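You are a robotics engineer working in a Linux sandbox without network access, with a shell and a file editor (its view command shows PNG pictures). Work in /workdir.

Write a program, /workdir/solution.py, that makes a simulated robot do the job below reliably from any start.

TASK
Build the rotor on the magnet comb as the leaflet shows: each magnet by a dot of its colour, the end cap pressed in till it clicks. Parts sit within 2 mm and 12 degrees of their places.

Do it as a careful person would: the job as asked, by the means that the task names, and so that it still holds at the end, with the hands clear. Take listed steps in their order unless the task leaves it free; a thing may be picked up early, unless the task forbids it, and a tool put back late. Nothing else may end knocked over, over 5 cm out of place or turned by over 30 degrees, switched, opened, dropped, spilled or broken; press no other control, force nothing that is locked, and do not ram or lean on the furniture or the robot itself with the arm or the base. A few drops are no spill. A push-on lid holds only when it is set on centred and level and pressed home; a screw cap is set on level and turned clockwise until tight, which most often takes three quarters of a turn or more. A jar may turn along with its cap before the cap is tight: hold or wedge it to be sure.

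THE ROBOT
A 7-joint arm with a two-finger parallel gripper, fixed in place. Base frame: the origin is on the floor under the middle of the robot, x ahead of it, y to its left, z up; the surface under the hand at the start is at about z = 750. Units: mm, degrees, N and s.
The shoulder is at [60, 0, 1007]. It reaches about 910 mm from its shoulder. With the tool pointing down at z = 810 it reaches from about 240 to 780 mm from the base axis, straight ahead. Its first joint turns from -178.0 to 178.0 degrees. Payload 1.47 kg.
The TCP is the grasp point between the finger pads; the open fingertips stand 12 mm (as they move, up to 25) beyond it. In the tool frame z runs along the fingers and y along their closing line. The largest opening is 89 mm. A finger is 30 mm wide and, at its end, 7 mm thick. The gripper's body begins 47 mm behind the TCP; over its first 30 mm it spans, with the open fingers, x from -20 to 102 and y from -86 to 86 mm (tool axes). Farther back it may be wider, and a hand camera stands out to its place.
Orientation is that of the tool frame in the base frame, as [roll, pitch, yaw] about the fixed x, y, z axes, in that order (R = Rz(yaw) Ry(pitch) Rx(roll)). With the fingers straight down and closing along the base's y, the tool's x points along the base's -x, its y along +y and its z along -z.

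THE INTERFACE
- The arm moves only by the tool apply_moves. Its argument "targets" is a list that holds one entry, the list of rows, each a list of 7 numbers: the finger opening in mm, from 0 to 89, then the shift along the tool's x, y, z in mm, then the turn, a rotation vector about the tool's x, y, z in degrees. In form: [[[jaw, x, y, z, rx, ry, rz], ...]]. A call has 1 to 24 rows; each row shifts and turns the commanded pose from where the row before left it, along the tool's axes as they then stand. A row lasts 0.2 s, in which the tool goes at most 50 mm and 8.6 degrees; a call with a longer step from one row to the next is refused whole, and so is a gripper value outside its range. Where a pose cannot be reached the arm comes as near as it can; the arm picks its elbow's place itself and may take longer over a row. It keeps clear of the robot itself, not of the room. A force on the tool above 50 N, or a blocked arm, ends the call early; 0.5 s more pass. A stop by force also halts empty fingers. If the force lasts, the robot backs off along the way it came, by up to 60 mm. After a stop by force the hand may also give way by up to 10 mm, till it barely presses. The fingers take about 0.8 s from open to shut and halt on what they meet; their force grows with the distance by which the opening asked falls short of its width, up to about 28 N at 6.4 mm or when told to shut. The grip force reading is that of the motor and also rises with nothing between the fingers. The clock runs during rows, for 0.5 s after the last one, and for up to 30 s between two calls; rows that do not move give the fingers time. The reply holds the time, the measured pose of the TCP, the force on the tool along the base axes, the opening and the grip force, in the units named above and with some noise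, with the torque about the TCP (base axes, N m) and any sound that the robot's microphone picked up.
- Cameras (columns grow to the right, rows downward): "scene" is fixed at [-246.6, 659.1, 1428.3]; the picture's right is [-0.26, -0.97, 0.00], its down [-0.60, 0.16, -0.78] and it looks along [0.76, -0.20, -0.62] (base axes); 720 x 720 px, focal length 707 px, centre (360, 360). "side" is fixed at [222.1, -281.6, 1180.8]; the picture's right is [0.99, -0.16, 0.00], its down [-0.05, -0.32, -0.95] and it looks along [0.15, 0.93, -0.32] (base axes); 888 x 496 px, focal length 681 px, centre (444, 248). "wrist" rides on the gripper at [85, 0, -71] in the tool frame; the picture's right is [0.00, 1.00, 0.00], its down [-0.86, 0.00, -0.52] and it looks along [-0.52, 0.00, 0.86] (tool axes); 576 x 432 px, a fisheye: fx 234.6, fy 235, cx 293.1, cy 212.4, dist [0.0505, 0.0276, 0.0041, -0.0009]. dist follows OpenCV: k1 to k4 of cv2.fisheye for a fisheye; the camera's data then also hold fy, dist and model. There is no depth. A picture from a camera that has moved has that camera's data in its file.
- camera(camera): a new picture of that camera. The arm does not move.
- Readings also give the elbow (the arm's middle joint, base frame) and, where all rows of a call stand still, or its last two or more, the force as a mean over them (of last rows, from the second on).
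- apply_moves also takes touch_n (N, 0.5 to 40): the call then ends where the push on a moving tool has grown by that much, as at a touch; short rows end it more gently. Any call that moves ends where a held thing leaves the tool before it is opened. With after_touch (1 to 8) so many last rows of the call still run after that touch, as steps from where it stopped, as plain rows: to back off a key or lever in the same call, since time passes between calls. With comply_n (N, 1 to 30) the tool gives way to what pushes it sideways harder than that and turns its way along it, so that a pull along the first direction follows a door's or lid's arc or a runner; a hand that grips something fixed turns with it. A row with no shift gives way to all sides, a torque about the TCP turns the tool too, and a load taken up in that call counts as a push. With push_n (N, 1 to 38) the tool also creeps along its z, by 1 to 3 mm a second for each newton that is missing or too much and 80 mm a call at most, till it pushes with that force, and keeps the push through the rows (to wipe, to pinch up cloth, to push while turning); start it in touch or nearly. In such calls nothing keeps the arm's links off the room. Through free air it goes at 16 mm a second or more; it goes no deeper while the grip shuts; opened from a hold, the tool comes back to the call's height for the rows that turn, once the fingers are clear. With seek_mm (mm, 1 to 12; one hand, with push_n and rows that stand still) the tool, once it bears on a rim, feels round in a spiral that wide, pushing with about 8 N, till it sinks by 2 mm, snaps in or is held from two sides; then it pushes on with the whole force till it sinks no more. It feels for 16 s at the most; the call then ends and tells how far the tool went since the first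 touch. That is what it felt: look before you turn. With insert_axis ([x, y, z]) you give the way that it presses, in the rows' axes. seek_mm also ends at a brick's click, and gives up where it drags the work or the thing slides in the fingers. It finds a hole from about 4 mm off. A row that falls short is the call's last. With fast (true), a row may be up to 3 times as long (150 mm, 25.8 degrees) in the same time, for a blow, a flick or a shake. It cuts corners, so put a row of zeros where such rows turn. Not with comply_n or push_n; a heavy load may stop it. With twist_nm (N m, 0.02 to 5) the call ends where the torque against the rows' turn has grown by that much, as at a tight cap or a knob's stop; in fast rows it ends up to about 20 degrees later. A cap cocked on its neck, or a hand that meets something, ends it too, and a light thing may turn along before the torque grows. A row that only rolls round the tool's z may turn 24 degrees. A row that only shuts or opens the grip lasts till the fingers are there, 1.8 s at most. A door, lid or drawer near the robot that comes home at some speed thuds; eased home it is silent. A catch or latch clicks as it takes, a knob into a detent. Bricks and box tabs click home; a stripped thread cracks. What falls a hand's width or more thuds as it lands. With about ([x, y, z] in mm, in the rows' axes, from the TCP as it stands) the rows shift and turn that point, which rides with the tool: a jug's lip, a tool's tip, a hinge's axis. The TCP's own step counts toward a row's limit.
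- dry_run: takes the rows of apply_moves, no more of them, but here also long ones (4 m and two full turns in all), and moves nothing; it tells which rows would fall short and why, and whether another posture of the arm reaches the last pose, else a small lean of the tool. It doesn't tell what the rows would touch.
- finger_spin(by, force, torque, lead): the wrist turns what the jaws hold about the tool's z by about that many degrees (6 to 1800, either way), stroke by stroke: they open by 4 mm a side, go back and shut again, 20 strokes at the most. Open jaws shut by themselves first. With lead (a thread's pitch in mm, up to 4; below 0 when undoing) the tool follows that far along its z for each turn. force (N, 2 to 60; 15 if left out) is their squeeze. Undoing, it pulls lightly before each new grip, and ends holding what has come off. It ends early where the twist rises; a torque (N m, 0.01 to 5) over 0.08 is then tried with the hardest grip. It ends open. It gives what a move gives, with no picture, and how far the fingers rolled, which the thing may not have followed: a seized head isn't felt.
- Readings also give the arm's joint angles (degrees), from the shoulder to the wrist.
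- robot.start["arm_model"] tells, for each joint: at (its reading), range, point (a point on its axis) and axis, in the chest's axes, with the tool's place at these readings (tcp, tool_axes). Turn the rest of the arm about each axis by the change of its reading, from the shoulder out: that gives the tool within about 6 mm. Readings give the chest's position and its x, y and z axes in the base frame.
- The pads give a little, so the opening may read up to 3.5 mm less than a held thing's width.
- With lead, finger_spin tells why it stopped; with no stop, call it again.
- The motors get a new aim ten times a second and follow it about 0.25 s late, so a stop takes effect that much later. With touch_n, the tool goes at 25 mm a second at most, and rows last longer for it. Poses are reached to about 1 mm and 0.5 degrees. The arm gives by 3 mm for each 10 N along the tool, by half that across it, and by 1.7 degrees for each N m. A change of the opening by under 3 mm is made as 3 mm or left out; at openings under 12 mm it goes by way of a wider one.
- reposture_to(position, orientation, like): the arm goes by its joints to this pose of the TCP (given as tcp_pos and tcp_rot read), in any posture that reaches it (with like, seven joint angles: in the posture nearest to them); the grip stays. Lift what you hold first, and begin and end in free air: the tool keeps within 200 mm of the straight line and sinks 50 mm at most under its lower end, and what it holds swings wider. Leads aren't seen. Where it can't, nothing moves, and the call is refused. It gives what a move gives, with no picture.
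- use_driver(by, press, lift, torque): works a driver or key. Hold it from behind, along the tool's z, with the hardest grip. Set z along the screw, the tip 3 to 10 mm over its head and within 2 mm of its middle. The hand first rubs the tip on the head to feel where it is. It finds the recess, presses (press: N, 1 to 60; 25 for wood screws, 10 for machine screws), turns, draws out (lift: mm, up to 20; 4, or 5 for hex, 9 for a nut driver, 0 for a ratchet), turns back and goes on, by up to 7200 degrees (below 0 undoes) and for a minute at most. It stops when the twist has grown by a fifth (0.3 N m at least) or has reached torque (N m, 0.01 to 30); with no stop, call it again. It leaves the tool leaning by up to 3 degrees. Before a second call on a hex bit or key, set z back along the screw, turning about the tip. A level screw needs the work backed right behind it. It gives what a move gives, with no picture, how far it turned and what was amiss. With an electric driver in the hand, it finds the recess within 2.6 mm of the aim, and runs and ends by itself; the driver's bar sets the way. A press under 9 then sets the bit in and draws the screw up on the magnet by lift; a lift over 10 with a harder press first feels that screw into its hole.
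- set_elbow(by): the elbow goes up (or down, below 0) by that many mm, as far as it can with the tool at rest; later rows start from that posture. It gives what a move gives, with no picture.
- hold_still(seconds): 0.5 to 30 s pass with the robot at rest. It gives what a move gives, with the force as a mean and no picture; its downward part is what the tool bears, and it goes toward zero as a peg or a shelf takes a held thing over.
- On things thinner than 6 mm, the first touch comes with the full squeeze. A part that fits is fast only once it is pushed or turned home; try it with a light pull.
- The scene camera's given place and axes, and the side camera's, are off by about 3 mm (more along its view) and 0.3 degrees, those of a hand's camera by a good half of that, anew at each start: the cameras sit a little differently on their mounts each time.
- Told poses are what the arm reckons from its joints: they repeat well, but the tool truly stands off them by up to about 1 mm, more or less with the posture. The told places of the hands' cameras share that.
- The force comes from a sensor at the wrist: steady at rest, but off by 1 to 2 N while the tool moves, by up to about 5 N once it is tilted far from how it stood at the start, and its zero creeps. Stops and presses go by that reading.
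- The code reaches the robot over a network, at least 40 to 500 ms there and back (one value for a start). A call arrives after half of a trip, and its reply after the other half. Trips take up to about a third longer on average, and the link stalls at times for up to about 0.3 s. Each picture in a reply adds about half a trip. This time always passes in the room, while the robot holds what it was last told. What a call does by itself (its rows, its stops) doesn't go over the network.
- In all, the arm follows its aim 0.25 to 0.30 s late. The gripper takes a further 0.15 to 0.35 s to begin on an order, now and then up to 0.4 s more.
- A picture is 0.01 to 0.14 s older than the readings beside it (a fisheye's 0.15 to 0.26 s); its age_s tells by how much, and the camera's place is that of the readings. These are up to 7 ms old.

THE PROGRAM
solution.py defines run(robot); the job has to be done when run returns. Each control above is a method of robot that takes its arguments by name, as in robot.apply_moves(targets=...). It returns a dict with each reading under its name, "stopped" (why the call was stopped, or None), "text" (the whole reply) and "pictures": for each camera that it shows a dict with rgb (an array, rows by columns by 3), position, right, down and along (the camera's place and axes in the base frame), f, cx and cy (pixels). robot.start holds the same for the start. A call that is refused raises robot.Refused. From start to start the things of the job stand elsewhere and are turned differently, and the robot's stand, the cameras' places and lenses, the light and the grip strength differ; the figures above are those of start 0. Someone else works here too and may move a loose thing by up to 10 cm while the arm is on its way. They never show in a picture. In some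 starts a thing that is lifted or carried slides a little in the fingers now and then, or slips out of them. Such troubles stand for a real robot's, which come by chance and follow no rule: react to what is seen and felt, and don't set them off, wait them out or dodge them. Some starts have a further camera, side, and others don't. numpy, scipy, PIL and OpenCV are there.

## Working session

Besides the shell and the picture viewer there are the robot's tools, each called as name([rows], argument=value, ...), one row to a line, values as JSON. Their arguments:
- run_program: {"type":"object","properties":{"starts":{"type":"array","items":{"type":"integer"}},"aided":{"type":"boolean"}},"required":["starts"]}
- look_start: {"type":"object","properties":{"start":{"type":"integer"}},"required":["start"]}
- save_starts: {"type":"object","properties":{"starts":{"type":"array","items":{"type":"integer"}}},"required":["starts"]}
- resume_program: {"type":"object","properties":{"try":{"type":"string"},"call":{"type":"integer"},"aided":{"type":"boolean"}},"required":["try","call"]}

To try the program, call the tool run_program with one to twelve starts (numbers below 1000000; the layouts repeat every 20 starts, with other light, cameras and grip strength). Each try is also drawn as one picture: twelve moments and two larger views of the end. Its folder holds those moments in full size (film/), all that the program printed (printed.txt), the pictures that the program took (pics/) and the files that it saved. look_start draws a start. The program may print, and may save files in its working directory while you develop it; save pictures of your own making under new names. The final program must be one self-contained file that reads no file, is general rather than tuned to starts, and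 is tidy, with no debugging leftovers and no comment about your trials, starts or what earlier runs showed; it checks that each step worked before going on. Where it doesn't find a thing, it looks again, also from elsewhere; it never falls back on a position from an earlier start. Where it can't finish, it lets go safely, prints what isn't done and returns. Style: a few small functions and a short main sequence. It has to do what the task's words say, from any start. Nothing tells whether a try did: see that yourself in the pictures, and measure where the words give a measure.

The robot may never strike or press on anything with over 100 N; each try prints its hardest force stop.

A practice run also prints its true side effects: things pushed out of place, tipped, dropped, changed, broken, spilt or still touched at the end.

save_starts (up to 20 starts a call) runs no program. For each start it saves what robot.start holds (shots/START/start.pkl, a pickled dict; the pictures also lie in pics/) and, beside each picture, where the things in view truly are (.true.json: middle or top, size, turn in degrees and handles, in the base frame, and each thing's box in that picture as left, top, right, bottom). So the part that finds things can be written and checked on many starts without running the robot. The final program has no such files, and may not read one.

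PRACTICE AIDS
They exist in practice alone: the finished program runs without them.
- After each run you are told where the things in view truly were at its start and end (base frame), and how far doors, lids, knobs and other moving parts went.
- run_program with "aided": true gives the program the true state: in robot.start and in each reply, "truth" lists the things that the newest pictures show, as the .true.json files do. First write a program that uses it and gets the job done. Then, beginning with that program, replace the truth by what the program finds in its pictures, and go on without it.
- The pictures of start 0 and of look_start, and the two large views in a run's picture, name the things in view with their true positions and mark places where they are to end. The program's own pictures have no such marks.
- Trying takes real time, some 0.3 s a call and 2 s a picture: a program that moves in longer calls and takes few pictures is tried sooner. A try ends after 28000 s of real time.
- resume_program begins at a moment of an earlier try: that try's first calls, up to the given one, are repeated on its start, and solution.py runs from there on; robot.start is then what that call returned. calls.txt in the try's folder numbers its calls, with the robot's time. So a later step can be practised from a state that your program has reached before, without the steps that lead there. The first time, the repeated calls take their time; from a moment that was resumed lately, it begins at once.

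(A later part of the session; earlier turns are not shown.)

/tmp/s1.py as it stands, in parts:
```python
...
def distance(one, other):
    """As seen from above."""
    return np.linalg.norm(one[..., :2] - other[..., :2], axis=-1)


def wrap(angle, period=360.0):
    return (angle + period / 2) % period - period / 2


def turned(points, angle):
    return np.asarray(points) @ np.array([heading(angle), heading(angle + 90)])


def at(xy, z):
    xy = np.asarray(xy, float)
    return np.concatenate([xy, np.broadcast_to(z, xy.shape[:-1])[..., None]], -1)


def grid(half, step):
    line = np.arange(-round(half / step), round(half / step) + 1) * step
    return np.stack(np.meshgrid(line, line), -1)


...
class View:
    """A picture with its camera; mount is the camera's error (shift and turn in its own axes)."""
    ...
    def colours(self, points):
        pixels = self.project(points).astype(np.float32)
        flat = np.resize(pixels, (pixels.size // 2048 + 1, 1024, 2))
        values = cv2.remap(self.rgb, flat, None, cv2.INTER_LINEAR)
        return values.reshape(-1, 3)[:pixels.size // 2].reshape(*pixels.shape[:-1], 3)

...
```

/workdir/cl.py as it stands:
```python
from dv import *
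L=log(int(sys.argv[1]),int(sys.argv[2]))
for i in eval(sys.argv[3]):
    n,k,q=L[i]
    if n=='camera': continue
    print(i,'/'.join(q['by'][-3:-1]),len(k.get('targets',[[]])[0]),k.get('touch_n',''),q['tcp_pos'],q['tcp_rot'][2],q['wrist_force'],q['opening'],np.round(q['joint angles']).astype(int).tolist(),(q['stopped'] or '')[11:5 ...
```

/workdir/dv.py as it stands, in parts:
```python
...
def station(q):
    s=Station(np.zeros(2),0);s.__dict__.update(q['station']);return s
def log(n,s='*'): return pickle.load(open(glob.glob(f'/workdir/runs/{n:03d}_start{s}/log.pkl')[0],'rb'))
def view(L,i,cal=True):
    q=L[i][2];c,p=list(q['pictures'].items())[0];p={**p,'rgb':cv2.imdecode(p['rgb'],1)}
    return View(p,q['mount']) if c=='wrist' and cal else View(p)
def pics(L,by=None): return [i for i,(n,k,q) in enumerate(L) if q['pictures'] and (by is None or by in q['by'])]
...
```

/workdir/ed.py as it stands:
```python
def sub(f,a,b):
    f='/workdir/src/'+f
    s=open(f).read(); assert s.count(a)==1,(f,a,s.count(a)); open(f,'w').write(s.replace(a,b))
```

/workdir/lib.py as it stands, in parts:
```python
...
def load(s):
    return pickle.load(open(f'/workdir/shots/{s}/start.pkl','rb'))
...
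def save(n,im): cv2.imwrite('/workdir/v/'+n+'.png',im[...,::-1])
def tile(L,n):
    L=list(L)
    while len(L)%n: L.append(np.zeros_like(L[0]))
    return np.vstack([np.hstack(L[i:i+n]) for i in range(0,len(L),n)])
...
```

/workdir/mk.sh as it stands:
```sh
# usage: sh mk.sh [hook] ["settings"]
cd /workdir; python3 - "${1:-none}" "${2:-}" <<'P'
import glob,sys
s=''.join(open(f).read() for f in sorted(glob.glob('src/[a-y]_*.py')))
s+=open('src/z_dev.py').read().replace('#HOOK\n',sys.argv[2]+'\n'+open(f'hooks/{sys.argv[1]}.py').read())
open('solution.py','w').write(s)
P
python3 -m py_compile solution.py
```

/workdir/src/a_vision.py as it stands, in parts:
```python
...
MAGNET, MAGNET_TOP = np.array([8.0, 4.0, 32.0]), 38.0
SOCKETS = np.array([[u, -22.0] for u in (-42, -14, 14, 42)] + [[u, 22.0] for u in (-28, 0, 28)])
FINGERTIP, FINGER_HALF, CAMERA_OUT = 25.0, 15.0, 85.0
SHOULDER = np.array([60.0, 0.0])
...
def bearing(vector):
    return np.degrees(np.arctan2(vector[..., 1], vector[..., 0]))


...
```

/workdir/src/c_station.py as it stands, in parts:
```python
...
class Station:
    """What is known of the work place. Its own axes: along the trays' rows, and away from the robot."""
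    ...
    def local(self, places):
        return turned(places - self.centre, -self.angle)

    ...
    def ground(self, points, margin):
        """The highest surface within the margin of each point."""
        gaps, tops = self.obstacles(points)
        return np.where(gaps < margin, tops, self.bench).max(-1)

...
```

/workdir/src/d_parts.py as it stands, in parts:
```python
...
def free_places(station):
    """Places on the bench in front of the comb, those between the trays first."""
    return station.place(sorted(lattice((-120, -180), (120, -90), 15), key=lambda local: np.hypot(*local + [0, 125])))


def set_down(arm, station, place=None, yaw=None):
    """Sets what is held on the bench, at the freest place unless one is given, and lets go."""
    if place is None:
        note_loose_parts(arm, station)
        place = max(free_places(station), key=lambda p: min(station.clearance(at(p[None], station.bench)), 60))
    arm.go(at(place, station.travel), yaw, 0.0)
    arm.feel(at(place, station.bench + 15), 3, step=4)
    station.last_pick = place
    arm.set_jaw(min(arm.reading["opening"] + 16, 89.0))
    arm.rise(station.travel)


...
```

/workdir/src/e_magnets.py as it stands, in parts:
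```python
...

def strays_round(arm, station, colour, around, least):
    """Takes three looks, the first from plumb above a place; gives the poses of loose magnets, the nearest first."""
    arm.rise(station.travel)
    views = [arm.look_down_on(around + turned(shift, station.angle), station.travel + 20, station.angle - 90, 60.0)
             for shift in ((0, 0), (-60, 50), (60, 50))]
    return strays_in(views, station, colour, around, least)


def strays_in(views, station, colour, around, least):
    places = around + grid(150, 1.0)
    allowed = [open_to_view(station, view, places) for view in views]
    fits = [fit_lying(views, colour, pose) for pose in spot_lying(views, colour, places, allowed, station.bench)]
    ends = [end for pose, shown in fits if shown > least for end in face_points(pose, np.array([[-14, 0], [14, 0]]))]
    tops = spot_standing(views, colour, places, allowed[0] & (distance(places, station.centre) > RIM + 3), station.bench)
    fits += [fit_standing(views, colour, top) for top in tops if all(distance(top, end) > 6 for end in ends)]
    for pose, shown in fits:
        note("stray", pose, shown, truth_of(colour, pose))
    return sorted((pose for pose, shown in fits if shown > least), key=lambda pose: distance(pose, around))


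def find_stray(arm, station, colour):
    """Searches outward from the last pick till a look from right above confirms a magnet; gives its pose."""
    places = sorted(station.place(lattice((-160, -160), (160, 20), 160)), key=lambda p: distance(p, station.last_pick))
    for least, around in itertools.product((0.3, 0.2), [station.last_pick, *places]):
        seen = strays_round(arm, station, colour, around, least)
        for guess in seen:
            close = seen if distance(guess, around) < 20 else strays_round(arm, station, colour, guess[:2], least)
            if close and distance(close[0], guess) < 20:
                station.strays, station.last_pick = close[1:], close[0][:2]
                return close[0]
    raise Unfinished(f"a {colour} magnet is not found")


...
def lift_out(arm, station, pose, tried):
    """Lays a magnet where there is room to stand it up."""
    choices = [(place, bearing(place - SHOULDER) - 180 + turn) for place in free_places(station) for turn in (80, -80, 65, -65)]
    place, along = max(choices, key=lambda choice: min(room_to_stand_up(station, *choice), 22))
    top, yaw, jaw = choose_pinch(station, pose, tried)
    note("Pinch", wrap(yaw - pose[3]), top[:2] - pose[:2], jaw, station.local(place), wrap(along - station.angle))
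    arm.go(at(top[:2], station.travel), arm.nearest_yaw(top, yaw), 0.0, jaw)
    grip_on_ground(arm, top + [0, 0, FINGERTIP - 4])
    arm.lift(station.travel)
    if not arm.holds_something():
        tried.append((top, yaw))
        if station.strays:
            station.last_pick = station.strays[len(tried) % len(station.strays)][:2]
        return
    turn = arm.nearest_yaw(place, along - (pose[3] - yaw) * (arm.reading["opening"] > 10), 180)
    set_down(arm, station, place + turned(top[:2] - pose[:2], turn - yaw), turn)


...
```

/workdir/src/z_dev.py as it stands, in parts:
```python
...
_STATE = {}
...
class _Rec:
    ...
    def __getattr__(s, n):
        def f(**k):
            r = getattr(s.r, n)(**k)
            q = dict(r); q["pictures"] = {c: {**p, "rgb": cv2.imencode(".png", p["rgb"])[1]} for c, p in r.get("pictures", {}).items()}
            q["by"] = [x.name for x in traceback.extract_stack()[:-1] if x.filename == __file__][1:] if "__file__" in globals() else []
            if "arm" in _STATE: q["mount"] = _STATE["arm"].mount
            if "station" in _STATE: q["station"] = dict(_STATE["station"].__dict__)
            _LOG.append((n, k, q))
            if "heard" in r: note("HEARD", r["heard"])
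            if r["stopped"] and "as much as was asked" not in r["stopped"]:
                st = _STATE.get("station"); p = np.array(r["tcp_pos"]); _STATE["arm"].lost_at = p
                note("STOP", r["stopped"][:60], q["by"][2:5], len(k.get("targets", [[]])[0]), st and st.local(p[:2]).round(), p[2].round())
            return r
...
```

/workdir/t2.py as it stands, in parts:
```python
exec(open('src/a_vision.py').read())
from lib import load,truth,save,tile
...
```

```bash
cd /workdir; cat > st.py <<'P'
# st.py run start a b : per look-round, what was found and what is true (local axes)
from dv import *
import re,collections
r,s,a,b=map(int,sys.argv[1:5]);L=log(r,s)
N=collections.defaultdict(list)
for l in open(f'runs/{r:03d}_start{s}/notes.txt'):
    m=re.match(r'\[(\d+)\] (\w+)(.*)',l)
    if m and a<=int(m[1])<=b: N[int(m[1])].append((m[2],m[3]))
for i,ls in N.items():
    st=station(L[i-1][2]);out=[]
    for k,t in ls:
        if k=='stray':
            v=[float(x) for x in re.findall(r'-?[\d.]+',t.split('TRUE')[0])]
            if v[5]>0.2: out.append(f"{'S' if v[4]==90 else 'L'}{st.local(np.array(v[:2])).round().astype(int).tolist()}z{v[2]-750:.0f}a{wrap(v[3]-st.angle,180):.0f}:{v[5]:.2f}")
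        elif k in('room','Stood','merit','Ground'): out.append(k+' '+t.split()[0])
        elif k=='Pinch': out.append(k)
    if any(k=='stray' or k=='peak' for k,t in ls):
        T={}
        for n,k,q in L[i-6:i]:
            for t in q.get('truth',[]):
                p=st.local(np.array(t['centre'][:2]))
                if 'magnet' in t['name'] and np.hypot(*p)>30 and not(t['centre'][2]==772 and t['tilt']<3): T[tuple(p.round().astype(int).tolist())]=f"{p.round().astype(int).tolist()}z{t['centre'][2]-750:.0f}t{t['tilt']}"
        out.append('| at '+str(st.local(view(L,i-5).position[:2]).round().astype(int).tolist())+' true '+' '.join(T.values()))
    if out: print(i,' '.join(out).replace(', ',','))
P
python3 st.py 14 16 430 1060
```

```text
436 L[83,-102]z5a-33:0.47 L[77,-61]z6a1:0.30 L[166,-93]z12a31:0.34 | at [197,-71] true [82,-101]z5t101 [165,-93]z10t90 [76,-60]z4t90
442 L[83,-102]z5a-34:0.51 L[77,-61]z5a2:0.33 L[166,-93]z12a31:0.34 room -inf merit 28.88 Pinch | at [166,-94] true [82,-101]z5t101 [165,-93]z10t90 [76,-60]z4t90
449 Ground -2.61
460 L[83,-102]z5a-35:0.53 L[78,-60]z5a1:0.32 L[173,-90]z13a80:0.38 room -15.3 merit 35.69 Pinch | at [77,-62] true [82,-101]z5t101 [172,-90]z10t90 [76,-60]z4t90
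467 Ground -2.48
479 L[30,-165]z5a1:0.30 L[83,-102]z5a-35:0.49 L[174,-90]z12a73:0.37 room 22.85 | at [30,-166] true [82,-101]z5t101 [172,-90]z10t90 [29,-165]z4t90
490 Ground 1.11
494 Stood -0.65
503 L[83,-102]z5a-36:0.49 L[173,-90]z12a72:0.36 S[31,-165]z16a-88:0.26 | at [30,-166] true [82,-101]z5t101 [172,-90]z10t90 [31,-165]z16t180
509 L[83,-102]z6a-35:0.44 L[173,-90]z13a79:0.37 S[31,-165]z16a-77:0.23 room -8.21 merit 36.11 Pinch | at [84,-103] true [82,-101]z5t101 [172,-90]z10t90 [31,-165]z16t180
516 Ground -0.5
528 L[31,-146]z2a-89:0.46 L[30,-179]z2a2:0.43 L[174,-90]z12a73:0.36 room 10.3 | at [33,-166] true [29,-179]z2t90 [172,-90]z10t90 [30,-146]z2t90
539 Ground 0.41
543 Stood -0.55
552 L[31,-146]z1a-89:0.47 L[173,-90]z12a77:0.31 S[29,-180]z14a3:0.25 | at [29,-180] true [28,-180]z16t0 [172,-90]z10t90 [30,-146]z2t90
558 L[31,-146]z2a-89:0.45 L[173,-90]z13a75:0.41 S[29,-180]z15a2:0.25 room -inf merit 36.06 Pinch | at [31,-147] true [28,-180]z16t0 [172,-90]z10t90 [30,-146]z2t90
565 Ground 0.32
577 L[30,-199]z6a-88:0.32 L[31,-164]z2a-1:0.42 L[174,-90]z12a75:0.34 room 9.94 | at [32,-166] true [29,-200]z4t90 [172,-90]z10t90 [30,-164]z2t90
588 Ground 0.51
592 Stood -0.05
601 L[30,-200]z5a-89:0.34 L[174,-90]z11a74:0.38 S[32,-165]z14a0:0.25 | at [31,-166] true 
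607 L[30,-200]z6a-88:0.32 S[32,-164]z15a-1:0.26 room -inf merit 35.92 Pinch | at [30,-201] true 
615 Ground -2.74
627 L[34,-168]z27a14:0.24 L[174,-90]z12a73:0.36 S[17,-165]z23a-50:0.21 S[45,-164]z23a63:0.21 | at [31,-166] true [31,-165]z36t90 [172,-90]z10t90 [31,-164]z16t180
633 L[173,-90]z12a76:0.35 S[45,-165]z21a-53:0.22 room -inf merit 31.35 Pinch | at [174,-91] true [31,-165]z36t90 [172,-90]z10t90 [31,-164]z16t180
641 Ground -2.73
653 | at [28,-166] true [31,-165]z44t90 [31,-164]z16t180
659 S[17,-165]z31a-40:0.21 S[45,-164]z33a11:0.21 | at [1,-161] true [31,-165]z44t90 [31,-164]z16t180
665 | at [0,-71] true [31,-165]z44t90 [31,-164]z16t180
671 S[44,-165]z20a-77:0.22 | at [161,-161] true [31,-165]z44t90 [31,-164]z16t180
701 | at [160,19] true [31,-165]z44t90 [31,-164]z16t180
713 S[17,-165]z32a31:0.21 | at [29,-166] true [31,-165]z44t90 [31,-164]z16t180
735 L[41,-174]z2a14:0.46 L[20,-164]z7a-1:0.31 L[8,-164]z2a-1:0.29 room 7.66 merit 36.04 Pinch | at [17,-167] true [20,-163]z8t90 [40,-173]z2t90 [8,-163]z2t90
742 Ground -1.13
754 L[-45,-165]z5a-3:0.30 L[9,-163]z2a-1:0.47 L[41,-173]z3a14:0.41 room 9.69 | at [-46,-166] true [-46,-164]z4t90 [40,-173]z2t90 [8,-163]z2t90
765 Ground 1.21
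769 Stood 0.95
778 L[9,-163]z2a-2:0.48 L[41,-173]z3a13:0.41 S[-45,-165]z15a88:0.26 | at [-45,-165] true [-46,-165]z16t0 [40,-173]z2t90 [8,-163]z2t90
784 L[41,-173]z2a13:0.46 L[9,-163]z2a-2:0.42 S[-45,-165]z15a89:0.26 room 7.4 merit 35.97 Pinch | at [9,-164] true [-46,-165]z16t0 [40,-173]z2t90 [8,-163]z2t90
791 Ground 0.37
803 L[-43,-166]z27a6:0.36 L[41,-173]z2a13:0.41 room 22.28 merit 36.42 Pinch | at [-46,-166] true [-46,-165]z34t90 [40,-173]z2t90
810 Ground -2.94
822 L[-45,-166]z27a5:0.37 L[41,-173]z2a13:0.41 L[-41,-168]z20a-1:0.21 room 22.76 merit 36.46 Pinch | at [-47,-166] true [-46,-164]z16t0 [40,-173]z2t90 [-48,-165]z34t90
829 Ground -3.68
841 L[-45,-166]z27a3:0.36 L[41,-173]z3a13:0.40 room 21.49 merit 36.3 Pinch | at [-46,-166] true [-46,-165]z16t0 [40,-173]z2t90 [-47,-164]z34t90
848 Ground -3.1
860 L[-77,-180]z2a4:0.40 L[41,-173]z3a14:0.41 S[-45,-164]z16a85:0.25 room 25.52 | at [-74,-182] true [-46,-165]z16t0 [40,-173]z2t90 [-78,-180]z2t90
871 Ground 1.41
875 Stood 0.75
884 L[-25,-166]z6a-3:0.31 L[41,-173]z3a13:0.41 S[-75,-180]z15a2:0.25 | at [-77,-181] true [-26,-166]z4t90 [40,-173]z2t90 [-76,-180]z16t0
890 L[-25,-166]z4a-3:0.30 L[41,-173]z2a12:0.42 S[-75,-181]z14a3:0.24 | at [-26,-166] true [-26,-166]z4t90 [40,-173]z2t90 [-76,-180]z16t0
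896 L[41,-173]z1a13:0.43 L[-26,-166]z4a-2:0.34 S[-76,-181]z13a5:0.24 room 10.84 | at [41,-174] true [-26,-166]z4t90 [40,-173]z2t90 [-76,-180]z16t0
907 Ground 1.31
911 Stood 0.05
920 L[-56,-179]z3a4:0.39 L[-26,-166]z4a-3:0.32 S[40,-173]z15a16:0.25 | at [41,-174] true [-26,-166]z4t90 [39,-173]z16t180 [-58,-179]z2t90
926 L[-25,-166]z5a-4:0.31 L[-57,-180]z1a4:0.40 S[40,-174]z16a10:0.24 room 7.74 merit 36.0 Pinch | at [-26,-168] true [-26,-166]z4t90 [39,-173]z16t180 [-58,-179]z2t90
933 Ground -2.03
945 L[45,-193]z6a-76:0.32 L[30,-164]z5a1:0.30 L[-57,-180]z1a4:0.41 room 9.9 | at [31,-166] true [30,-164]z4t90 [44,-194]z4t90 [-58,-179]z2t90
956 Ground 0.41
960 Stood -0.85
969 L[45,-194]z6a-76:0.33 L[-57,-180]z1a3:0.42 S[33,-164]z15a-88:0.25 | at [30,-165] true [32,-164]z16t180 [44,-194]z4t90 [-58,-179]z2t90
975 L[-57,-180]z0a4:0.41 L[45,-194]z6a-77:0.31 S[33,-164]z15a-87:0.26 room -inf merit 35.92 Pinch | at [45,-194] true [32,-164]z16t180 [44,-194]z4t90 [-58,-179]z2t90
982 Ground -3.62
994 L[-57,-180]z1a4:0.42 L[34,-167]z27a13:0.23 S[17,-165]z23a-55:0.21 S[45,-164]z24a52:0.21 | at [32,-166] true [32,-164]z16t180 [30,-164]z36t90 [-58,-179]z2t90
1000 L[-57,-179]z1a3:0.41 S[17,-165]z22a77:0.24 room 31.03 | at [-57,-181] true [32,-164]z16t180 [30,-164]z36t90 [-58,-179]z2t90
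1014 Ground 1.41
1018 Stood 0.65
1027 S[-54,-181]z15a2:0.26 S[13,-163]z16a90:0.23 S[33,-164]z16a89:0.24 | at [-57,-181] true 
1033 S[33,-164]z16a90:0.26 S[13,-163]z15a-90:0.25 S[-54,-181]z14a4:0.25 | at [0,-161] true 
1039 S[-55,-180]z17a9:0.24 | at [-160,-161] true 
1045 S[33,-164]z16a-79:0.22 | at [0,-71] true 
```

```bash
cd /workdir; cat > ds.py <<'P'
# builds a set of look-rounds with truth
from dv import *
import os,re
D=[]
for d in sorted(glob.glob('runs/01[02-9]_start*')+glob.glob('runs/02*_start*')+glob.glob('runs/009_start*')):
    r,s=map(int,re.findall(r'\d+',d));L=log(r,s);K=pics(L,'strays_round') or pics(L,'look_around');last=None
    for j in range(0,len(K)-2,3):
        q=L[K[j]][2];st=station(q);col='blue' if 'blue' in st.emptied else 'red';T={}
        for n,k,qq in L[K[j]:K[j+2]+1]:
            for t in qq.get('truth',[]):
                if col in t['name'] and distance(np.array(t['centre']),st.centre)>30: T[tuple(np.round(np.array(t['centre'])/3))]=t
        T=list(T.values());around=view(L,K[j]).position[:2]
        key=(tuple(np.round(around/12)),tuple(sorted(tuple(np.round(np.array(t['centre'])/4)) for t in T)))
        if not T or key==last or any(t['centre'][2]>780 for t in T): continue
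        last=key;D.append(dict(id=(r,s,K[j]),st=q['station'],col=col,T=T,P=[({**list(L[k][2]['pictures'].values())[0]},L[k][2]['mount']) for k in K[j:j+3]]))
pickle.dump(D,open('ds.pkl','wb'));print(len(D),sum(d['col']=='blue' for d in D))
P
python3 ds.py; cat > ev.py <<'P'
from dv import *
import dv,multiprocessing as mp
D=pickle.load(open('ds.pkl','rb'))
def views(d): return [View({**p,'rgb':cv2.imdecode(p['rgb'],1)},m) for p,m in d['P']]
def stat(d):
    st=Station(np.zeros(2),0);st.__dict__.update(d['st']);st.strays=[];return st
def one(d):
    F=[];dv.note=lambda *a: F.append((a[1],a[2])) if a[0]=='stray' else None
    V=views(d);strays_in(V,stat(d),d['col'],V[0].position[:2],LEAST);return F
LEAST=float(sys.argv[1]) if len(sys.argv)>1 else .2
if __name__=='__main__':
    cv2.setNumThreads(1)
    with mp.Pool(2) as p: R=p.map(one,D)
    pickle.dump(R,open('ev.pkl','wb'))
P
time python3 ev.py 0.2; cat > ev2.py <<'P'
from ev import *
import collections
R=pickle.load(open('ev.pkl','rb'));H=collections.defaultdict(list);miss=[]
for d,F in zip(D,R):
    around=np.array(d['P'][0][0]['position'])[:2];hit=set()
    for pose,sh in F:
        i=min(range(len(d['T'])),key=lambda i:distance(np.array(d['T'][i]['centre']),pose));t=d['T'][i]
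        up=not 45<t['tilt']<135;ok=distance(np.array(t['centre']),pose)<5 and up==(pose[4]==90)
        if ok and sh>LEAST: hit|={j for j,u in enumerate(d['T']) if distance(np.array(u['centre']),np.array(t['centre']))<3}
        H[d['col'],'S' if pose[4]==90 else 'L','true' if ok else 'false','near' if distance(pose,around)<20 else 'far'].append((round(float(sh),2),d['id']))
    miss+=[(d['id'],d['col'],round(distance(np.array(t['centre']),around)),t['tilt']) for j,t in enumerate(d['T']) if j not in hit and distance(np.array(t['centre']),around)<60]
for k in sorted(H):
    v=sorted(H[k],reverse=k[2]=='false');print(*k,len(v),[x[0] for x in v[:9]],'..',v[len(v)//2][0],v[0][1])
print('missed',len(miss),miss[:14])
P
python3 ev2.py 0.2
```

```text
269 168
blue L false far 33 [0.28, 0.28, 0.27, 0.27, 0.27, 0.27, 0.26, 0.25, 0.25] .. 0.17 (14, 13, 569)
blue L false near 6 [0.26, 0.18, 0.15, 0.14, 0.12, 0.12] .. 0.14 (14, 13, 635)
blue L true far 56 [0.26, 0.3, 0.31, 0.31, 0.32, 0.32, 0.32, 0.32, 0.33] .. 0.41 (14, 6, 442)
blue L true near 39 [0.28, 0.29, 0.29, 0.29, 0.3, 0.3, 0.3, 0.3, 0.3] .. 0.42 (14, 6, 412)
blue S false far 9 [0.21, 0.21, 0.2, 0.2, 0.19, 0.19, 0.18, 0.18, 0.18] .. 0.19 (14, 13, 473)
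blue S true far 66 [0.15, 0.16, 0.16, 0.16, 0.16, 0.16, 0.16, 0.17, 0.18] .. 0.22 (14, 16, 292)
blue S true near 19 [0.24, 0.24, 0.24, 0.25, 0.25, 0.25, 0.25, 0.26, 0.26] .. 0.26 (14, 8, 487)
red L false far 9 [0.29, 0.27, 0.26, 0.23, 0.21, 0.21, 0.17, 0.15, 0.13] .. 0.21 (13, 0, 305)
red L false near 2 [0.26, 0.2] .. 0.2 (12, 17, 314)
red L true far 77 [0.34, 0.34, 0.36, 0.36, 0.37, 0.37, 0.38, 0.38, 0.38] .. 0.49 (13, 19, 152)
red L true near 45 [0.35, 0.35, 0.36, 0.36, 0.37, 0.37, 0.38, 0.38, 0.38] .. 0.52 (10, 16, 254)
red S false far 9 [0.24, 0.24, 0.22, 0.21, 0.2, 0.2, 0.19, 0.19, 0.18] .. 0.2 (12, 15, 170)
red S false near 2 [0.17, 0.17] .. 0.17 (13, 0, 311)
red S true far 35 [0.19, 0.2, 0.21, 0.21, 0.22, 0.22, 0.23, 0.23, 0.25] .. 0.35 (10, 16, 285)
red S true near 22 [0.33, 0.33, 0.35, 0.37, 0.38, 0.38, 0.39, 0.39, 0.4] .. 0.4 (12, 17, 153)
missed 6 [((10, 16, 146), 'red', 26, 90), ((10, 16, 152), 'red', 7, 90), ((10, 17, 163), 'red', 16, 0), ((14, 13, 381), 'blue', 39, 180), ((14, 13, 491), 'blue', 40, 180), ((14, 13, 575), 'blue', 40, 180)]
real	8m5.918s
user	14m39.165s
sys	0m31.477s
```

```bash
cd /workdir; cat > fv.py <<'P'
from ev import *
R=pickle.load(open('ev.pkl','rb'));C=[]
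for d,F in zip(D,R):
    for pose,sh in F:
        t=min(d['T'],key=lambda t:distance(np.array(t['centre']),pose));up=not 45<t['tilt']<135
        ok=distance(np.array(t['centre']),pose)<5 and up==(pose[4]==90);C.append((ok,pose[4]==90,sh,d,pose))
def show(c):
    ok,S,sh,d,pose=c;ims=[]
    for v in views(d):
        g=grid(28,.5);g=g*[1,-1];P=at(pose[:2]+turned(g,d['st']['angle']),pose[2]);ims.append(np.clip(v.colours(P),0,255).astype(np.uint8))
    im=np.hstack(ims);cv2.putText(im,f"{'T' if ok else 'F'} {'S' if S else 'L'} {sh:.2f} z{pose[2]-750:.0f} {d['id'][1]}",(2,12),0,.45,(255,255,0),1);return im
def distinct(cs,n):
    out=[]
    for c in cs:
        if sum(c[3]['id'][:2]==o[3]['id'][:2] and distance(c[4],o[4])<12 for o in out)<1: out.append(c)
    return out[:n]
sel=distinct(sorted([c for c in C if not c[0] and not c[1]],key=lambda c:-c[2]),8)+distinct(sorted([c for c in C if not c[0] and c[1]],key=lambda c:-c[2]),8)+distinct(sorted([c for c in C if c[0] and not c[1]],key=lambda c:c[2]),4)+distinct(sorted([c for c in C if c[0] and c[1]],key=lambda c:c[2]),8)
save('a',tile([show(c) for c in sel],4))
P
python3 fv.py
```

```text
(no output)
```

View /workdir/v/a.png

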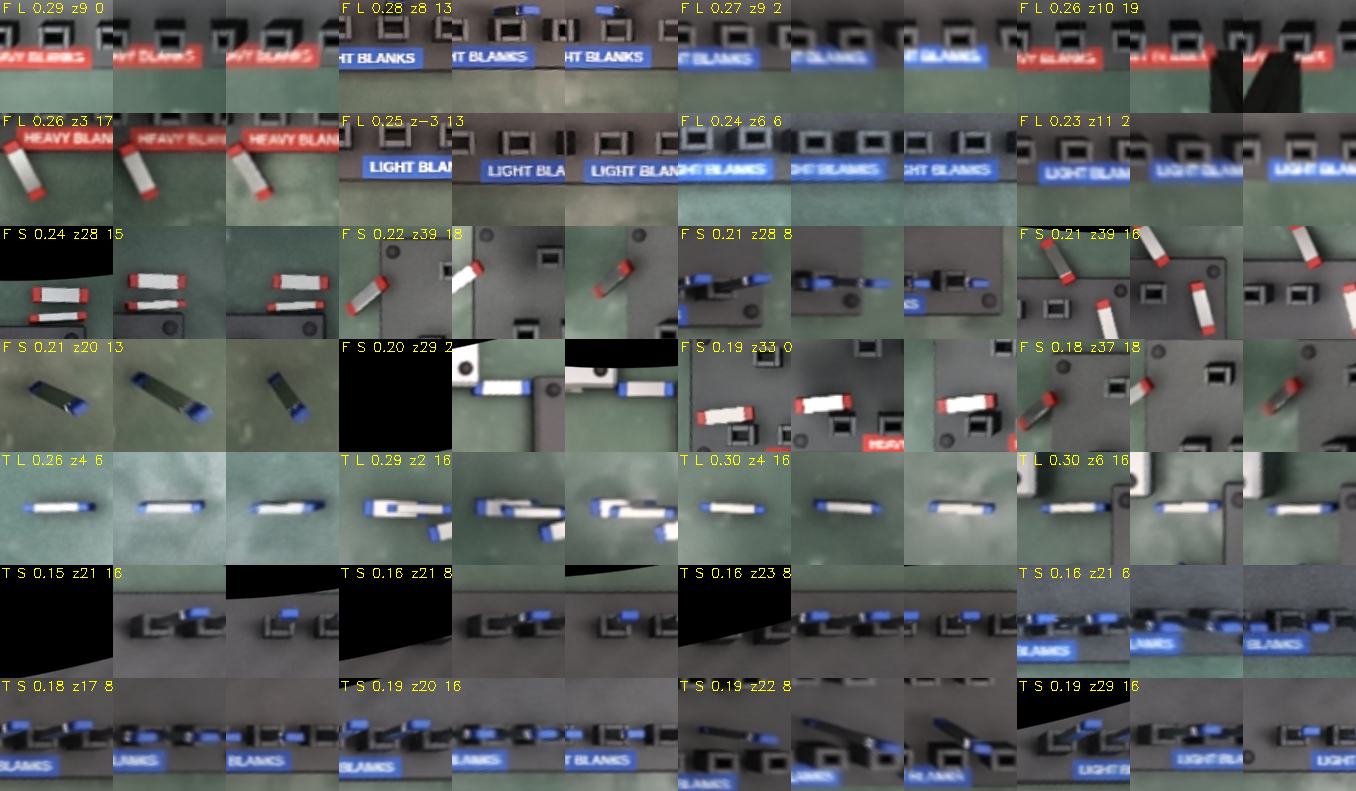

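```bash
cd /workdir; python3 cl.py 14 10 "range(343,351)"; python3 - <<'P'
from dv import *
L=log(14,10);print(L[346][2]['text'][-420:]);print(np.round(L[346][1]['targets'][0][-2:],1))
P
python3 st.py 14 2 150 300 | cut -c1-200 | grep -v Ground; python3 st.py 14 13 420 680 | cut -c1-170 | grep -v "Ground\|^[0-9]* | at"; python3 st.py 14 6 330 460 | cut -c1-200
```

```text
343 feel/move 6 8 [538.4, 163.9, 800.0] 64.9 [0.3, -0.3, 0.0] 7.9 [28, 21, -9, 120, 5, 40, -50] 
344 go/move 5  [538.6, 164.2, 867.7] 64.9 [0.1, -0.1, -0.3] 7.9 [28, 14, -10, 117, 3, 49, -48] 
345 go/move 9  [282.2, 297.0, 867.0] 118.2 [0.2, -0.1, 0.2] 7.9 [45, -10, 8, 146, 2, 44, -66] 
346 feel/move 24 3 [284.7, 298.9, 778.4] 118.1 [-0.1, 0.0, 0.9] 0.0 [44, 4, 9, 149, -1, 27, -64] row 24: the force on the tool passed it
347 set_down/set_jaw 2  [285.0, 299.0, 778.4] 118.1 [0.0, -0.4, -0.1] 16.0 [44, 4, 9, 149, -1, 27, -64] 
348 go/move 3  [284.5, 297.9, 868.1] 118.1 [0.2, -0.4, 0.1] 16.0 [44, -10, 9, 146, 2, 44, -67] 
349 go/move 11  [222.0, 237.1, 887.4] 44.9 [0.5, 0.0, 0.3] 59.6 [36, -33, 20, 159, 13, 53, 0] 
les: [43.9, 4.2, 8.9, 149.1, -1.3, 26.7, -64.1]
elbow: [107.0, 56.9, 1295.0]
joints allow a turn about the tool's z of: [240.0, -110.0]
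chest position: [0.2, 0.0, 1007.1]
chest axes: [[1.0, 0.0, 0.0], [0.0, 1.0, 0.0], [0.0, 0.0, 1.0]]
stops so far: 1, the hardest at 50 N
stopped in row 24: the force on the tool passed its limit at 50 N (the readings are from after the stop); the commanded pose is now the measured one
[[0.  0.  0.  3.9 0.  0.  0. ]
 [0.  0.  0.  3.9 0.  0.  0. ]]
150 L[-86,-94]z10a1:0.44 L[-92,-35]z2a-8:0.55 | at [-142,-67] true [-88,-91]z8t105 [-93,-32]z2t90
156 L[-92,-35]z1a-9:0.52 L[-86,-94]z9a1:0.43 L[-185,-123]z9a13:0.27 L[-156,-123]z10a-4:0.28 room -24.58 merit 34.4 Pinch | at [-92,-34] true [-88,-91]z8t105 [-93,-32]z2t90
203 L[16,-182]z1a-8:0.49 L[-86,-93]z6a1:0.30 room 22.17 | at [14,-184] true [-88,-91]z8t105 [15,-180]z2t90
218 Stood 2.45
227 L[-86,-93]z7a1:0.30 S[17,-183]z16a-11:0.37 | at [16,-182] true [-88,-91]z8t105 [16,-181]z16t180
251 L[-86,-93]z7a1:0.30 | at [17,-182] true [-88,-91]z8t105
257 L[-86,-94]z9a1:0.37 room 3.9 merit 36.21 Pinch | at [-86,-92] true [-88,-91]z8t105
276 L[13,-181]z5a-8:0.36 room 22.17 | at [14,-180] true [12,-178]z4t90
291 Stood 3.05
300 S[13,-182]z16a84:0.37 | at [13,-180] true [12,-180]z16t0
426 Stood -0.65
435 S[-14,-139]z15a-50:0.29 | at [-14,-138] true [-15,-139]z16t180 [182,-104]z22t180
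338 L[193,-93]z9a-71:0.45 L[173,-99]z11a-10:0.34 | at [199,-69] true [173,-98]z10t90 [192,-92]z8t90
344 L[193,-93]z9a-71:0.45 L[173,-99]z12a-10:0.33 room -inf merit 8.18 Pinch | at [194,-93] true [173,-98]z10t90 [192,-92]z8t90
387 Ground 12.56
396 L[193,-93]z9a-70:0.45 L[173,-99]z11a-11:0.34 room -5.28 merit 12.52 Pinch | at [175,-101] true [173,-98]z10t90 [192,-92]z8t90
404 Ground 0.98
417 L[31,-166]z6a0:0.28 | at [33,-174] true [31,-165]z4t90 [192,-91]z8t90
423 L[31,-166]z6a-0:0.32 | at [1,-161] true [31,-165]z4t90 [192,-91]z8t90
429 L[31,-166]z6a1:0.29 | at [32,-167] true [31,-165]z4t90 [192,-91]z8t90
435 L[31,-167]z6a-0:0.33 | at [1,-70] true [31,-165]z4t90 [192,-91]z8t90
441 L[31,-167]z5a0:0.29 | at [31,-167] true [31,-165]z4t90 [192,-91]z8t90
447 L[30,-167]z5a2:0.26 L[192,-92]z8a-71:0.39 | at [161,-161] true [31,-165]z4t90 [192,-91]z8t90
453 L[192,-93]z10a-71:0.44 room -inf merit 24.72 Pinch | at [192,-93] true [31,-165]z4t90 [192,-91]z8t90Traceback (most recent call last):
  File "/workdir/st.py", line 23, in <module>
    out.append('| at '+str(st.local(view(L,i-5).position[:2]).round().astype(int).tolist())+' true '+' '.join(T.values()))
                                    ~~~~^^^^^^^
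  File "/workdir/dv.py", line 12, in view
    q=L[i][2];c,p=list(q['pictures'].items())[0];p={**p,'rgb':cv2.imdecode(p['rgb'],1)}
                  ~~~~~~~~~~~~~~~~~~~~~~~~~~~^^^
IndexError: list index out of range
```

```bash
cd /workdir; python3 - <<'P'
from ed import sub
sub('a_vision.py','FINGERTIP, FINGER_HALF, CAMERA_OUT','LABEL = np.array([0.0, -35.0])\nFINGERTIP, FINGER_HALF, CAMERA_OUT')
sub('e_magnets.py','''def strays_round(''','''def doubt(station, colour, pose):
    """What speaks against a fit: a standing magnet cannot float, and the tray's label resembles a lying one."""
    if pose[4] == 90:
        return float(pose[2] - MAGNET[2] / 2 > min(station.ground(pose, 5), station.bench + 12) + 5)
    centre, angle = station.trays[colour]
    on_label = np.all(abs(turned(pose[:2] - centre, -angle) - LABEL) < [26, 8])
    return 0.11 * (on_label and abs(wrap(pose[3] - angle, 180)) < 25)


def strays_round(''')
sub('e_magnets.py','''    return sorted((pose for pose, shown in fits if shown > least), key=lambda pose: distance(pose, around))
''','''    poses = [pose for pose, shown in fits if shown - doubt(station, colour, pose) > least]
    return sorted(poses, key=lambda pose: distance(pose, around))
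''')
sub('e_magnets.py','product((0.3, 0.2),','product((0.2, 0.14),')
sub('e_magnets.py','''    choices = [(place, bearing(place - SHOULDER) - 180 + turn) for place in free_places(station) for turn in (80, -80, 65, -65)]
''','''    choices = [(place, bearing(place - SHOULDER) - 180 + turn)
               for place in free_places(station) if distance(place, pose) > 30 for turn in (80, -80, 65, -65)]
''')
sub('d_parts.py','station.bench + 15), 3, step=4)','station.bench + 15), 3, step=2.5)')
sub('z_dev.py','q["station"] = dict(_STATE["station"].__dict__)','q["station"] = __import__("copy").deepcopy(_STATE["station"].__dict__)')
P
sed -i 's/    for pose,sh in F:\n        i=min/XX/; s/^        i=min(range/        sh-=doubt(stat(d),d["col"],pose)\n        i=min(range/' ev2.py; python3 ev2.py 0.2 | cut -c1-250; sed -i 's/view(L,i-5)/view(L,[k for k in pics(L) if k<i][-3])/' st.py
```

```text
blue L false far 33 [0.2, 0.18, 0.17, 0.17, 0.17, 0.16, 0.16, 0.16, 0.16] .. 0.13 (14, 16, 553)
blue L false near 6 [0.18, 0.15, 0.15, 0.14, 0.12, 0.12] .. 0.14 (14, 16, 547)
blue L true far 56 [0.26, 0.3, 0.31, 0.31, 0.32, 0.32, 0.32, 0.32, 0.33] .. 0.41 (14, 6, 442)
blue L true near 39 [0.28, 0.29, 0.29, 0.29, 0.3, 0.3, 0.3, 0.3, 0.3] .. 0.42 (14, 6, 412)
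blue S false far 9 [0.21, 0.21, 0.18, 0.18, -0.8, -0.8, -0.81, -0.81, -0.82] .. -0.8 (14, 13, 473)
blue S true far 66 [0.15, 0.16, 0.16, 0.16, 0.16, 0.16, 0.16, 0.17, 0.18] .. 0.22 (14, 16, 292)
blue S true near 19 [0.24, 0.24, 0.24, 0.25, 0.25, 0.25, 0.25, 0.26, 0.26] .. 0.26 (14, 8, 487)
red L false far 9 [0.23, 0.21, 0.21, 0.18, 0.17, 0.16, 0.15, 0.15, 0.02] .. 0.17 (12, 17, 147)
red L false near 2 [0.26, 0.2] .. 0.2 (12, 17, 314)
red L true far 77 [0.34, 0.34, 0.36, 0.36, 0.37, 0.37, 0.38, 0.38, 0.38] .. 0.49 (13, 19, 152)
red L true near 45 [0.35, 0.35, 0.36, 0.36, 0.37, 0.37, 0.38, 0.38, 0.38] .. 0.52 (10, 16, 254)
red S false far 9 [-0.76, -0.76, -0.78, -0.79, -0.8, -0.8, -0.81, -0.81, -0.82] .. -0.8 (12, 15, 170)
red S false near 2 [-0.83, -0.83] .. -0.83 (13, 0, 311)
red S true far 35 [0.19, 0.2, 0.21, 0.21, 0.22, 0.22, 0.23, 0.23, 0.25] .. 0.35 (10, 16, 285)
red S true near 22 [0.33, 0.33, 0.35, 0.37, 0.38, 0.38, 0.39, 0.39, 0.4] .. 0.4 (12, 17, 153)
missed 6 [((10, 16, 146), 'red', 26, 90), ((10, 16, 152), 'red', 7, 90), ((10, 17, 163), 'red', 16, 0), ((14, 13, 381), 'blue', 39, 180), ((14, 13, 491), 'blue', 40, 180), ((14, 13, 575), 'blue', 40, 180)]
```

```bash
cd /workdir; python3 - <<'P'
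from ev import *
R=pickle.load(open('ev.pkl','rb'));ims=[]
for d,F in zip(D,R):
    if d['id'] in ((10,16,152),(10,17,163),(14,13,381)):
        a=np.array(d['P'][0][0]['position'])[:2];t=min(d['T'],key=lambda t:distance(np.array(t['centre']),a));c=np.array(t['centre'])
        print(d['id'],t['centre'],t['tilt'],[(p.round().tolist(),round(s,2)) for p,s in F if distance(p,c)<30])
        ims+=[np.clip(v.colours(at(c[:2]+turned(grid(40,.35)*[1,-1],d['st']['angle']),c[2])),0,255).astype(np.uint8) for v in views(d)]
save('a',tile(ims,6))
P
```

```text
(10, 16, 152) [397.0, 132.0, 764.0] 112 [([397.0, 131.0, 765.0, 44.0, -21.0], np.float64(0.54))]
(10, 17, 163) [322.0, 333.0, 752.0] 90 [([321.0, 332.0, 752.0, 125.0, -3.0], np.float64(0.52))]
(14, 13, 381) [387.0, -343.0, 772.0] 180 [([367.0, -345.0, 762.0, 77.0, -22.0], np.float64(0.27))]
```

View /workdir/v/a.png

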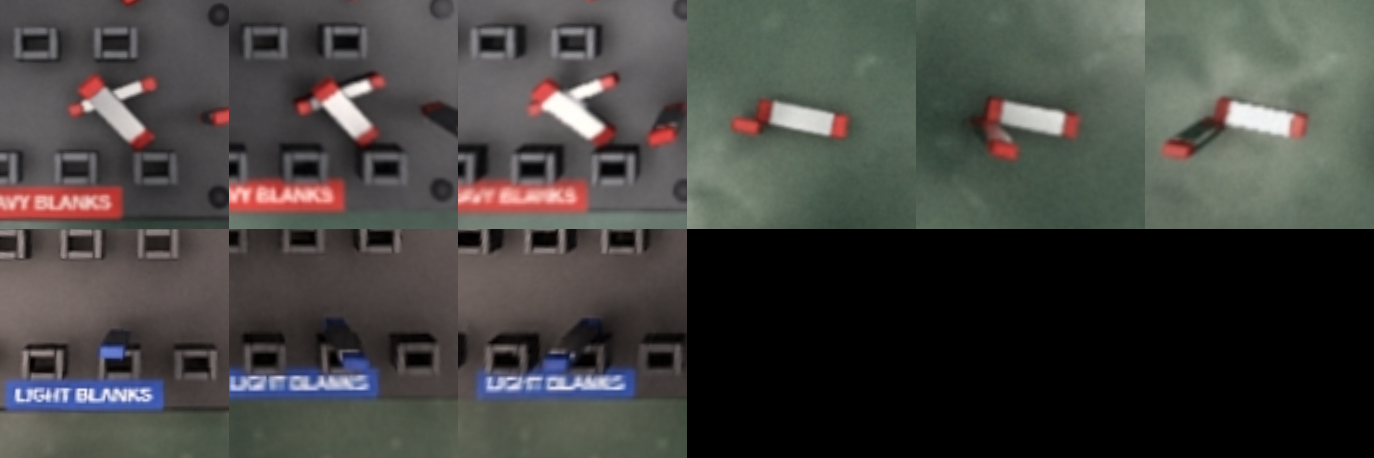

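```bash
cd /workdir; sh mk.sh drop "SEED=2;PROB=0.5;FAR=55;DROPS={'red':1,'blue':3}"
```

```text
(no output)
```

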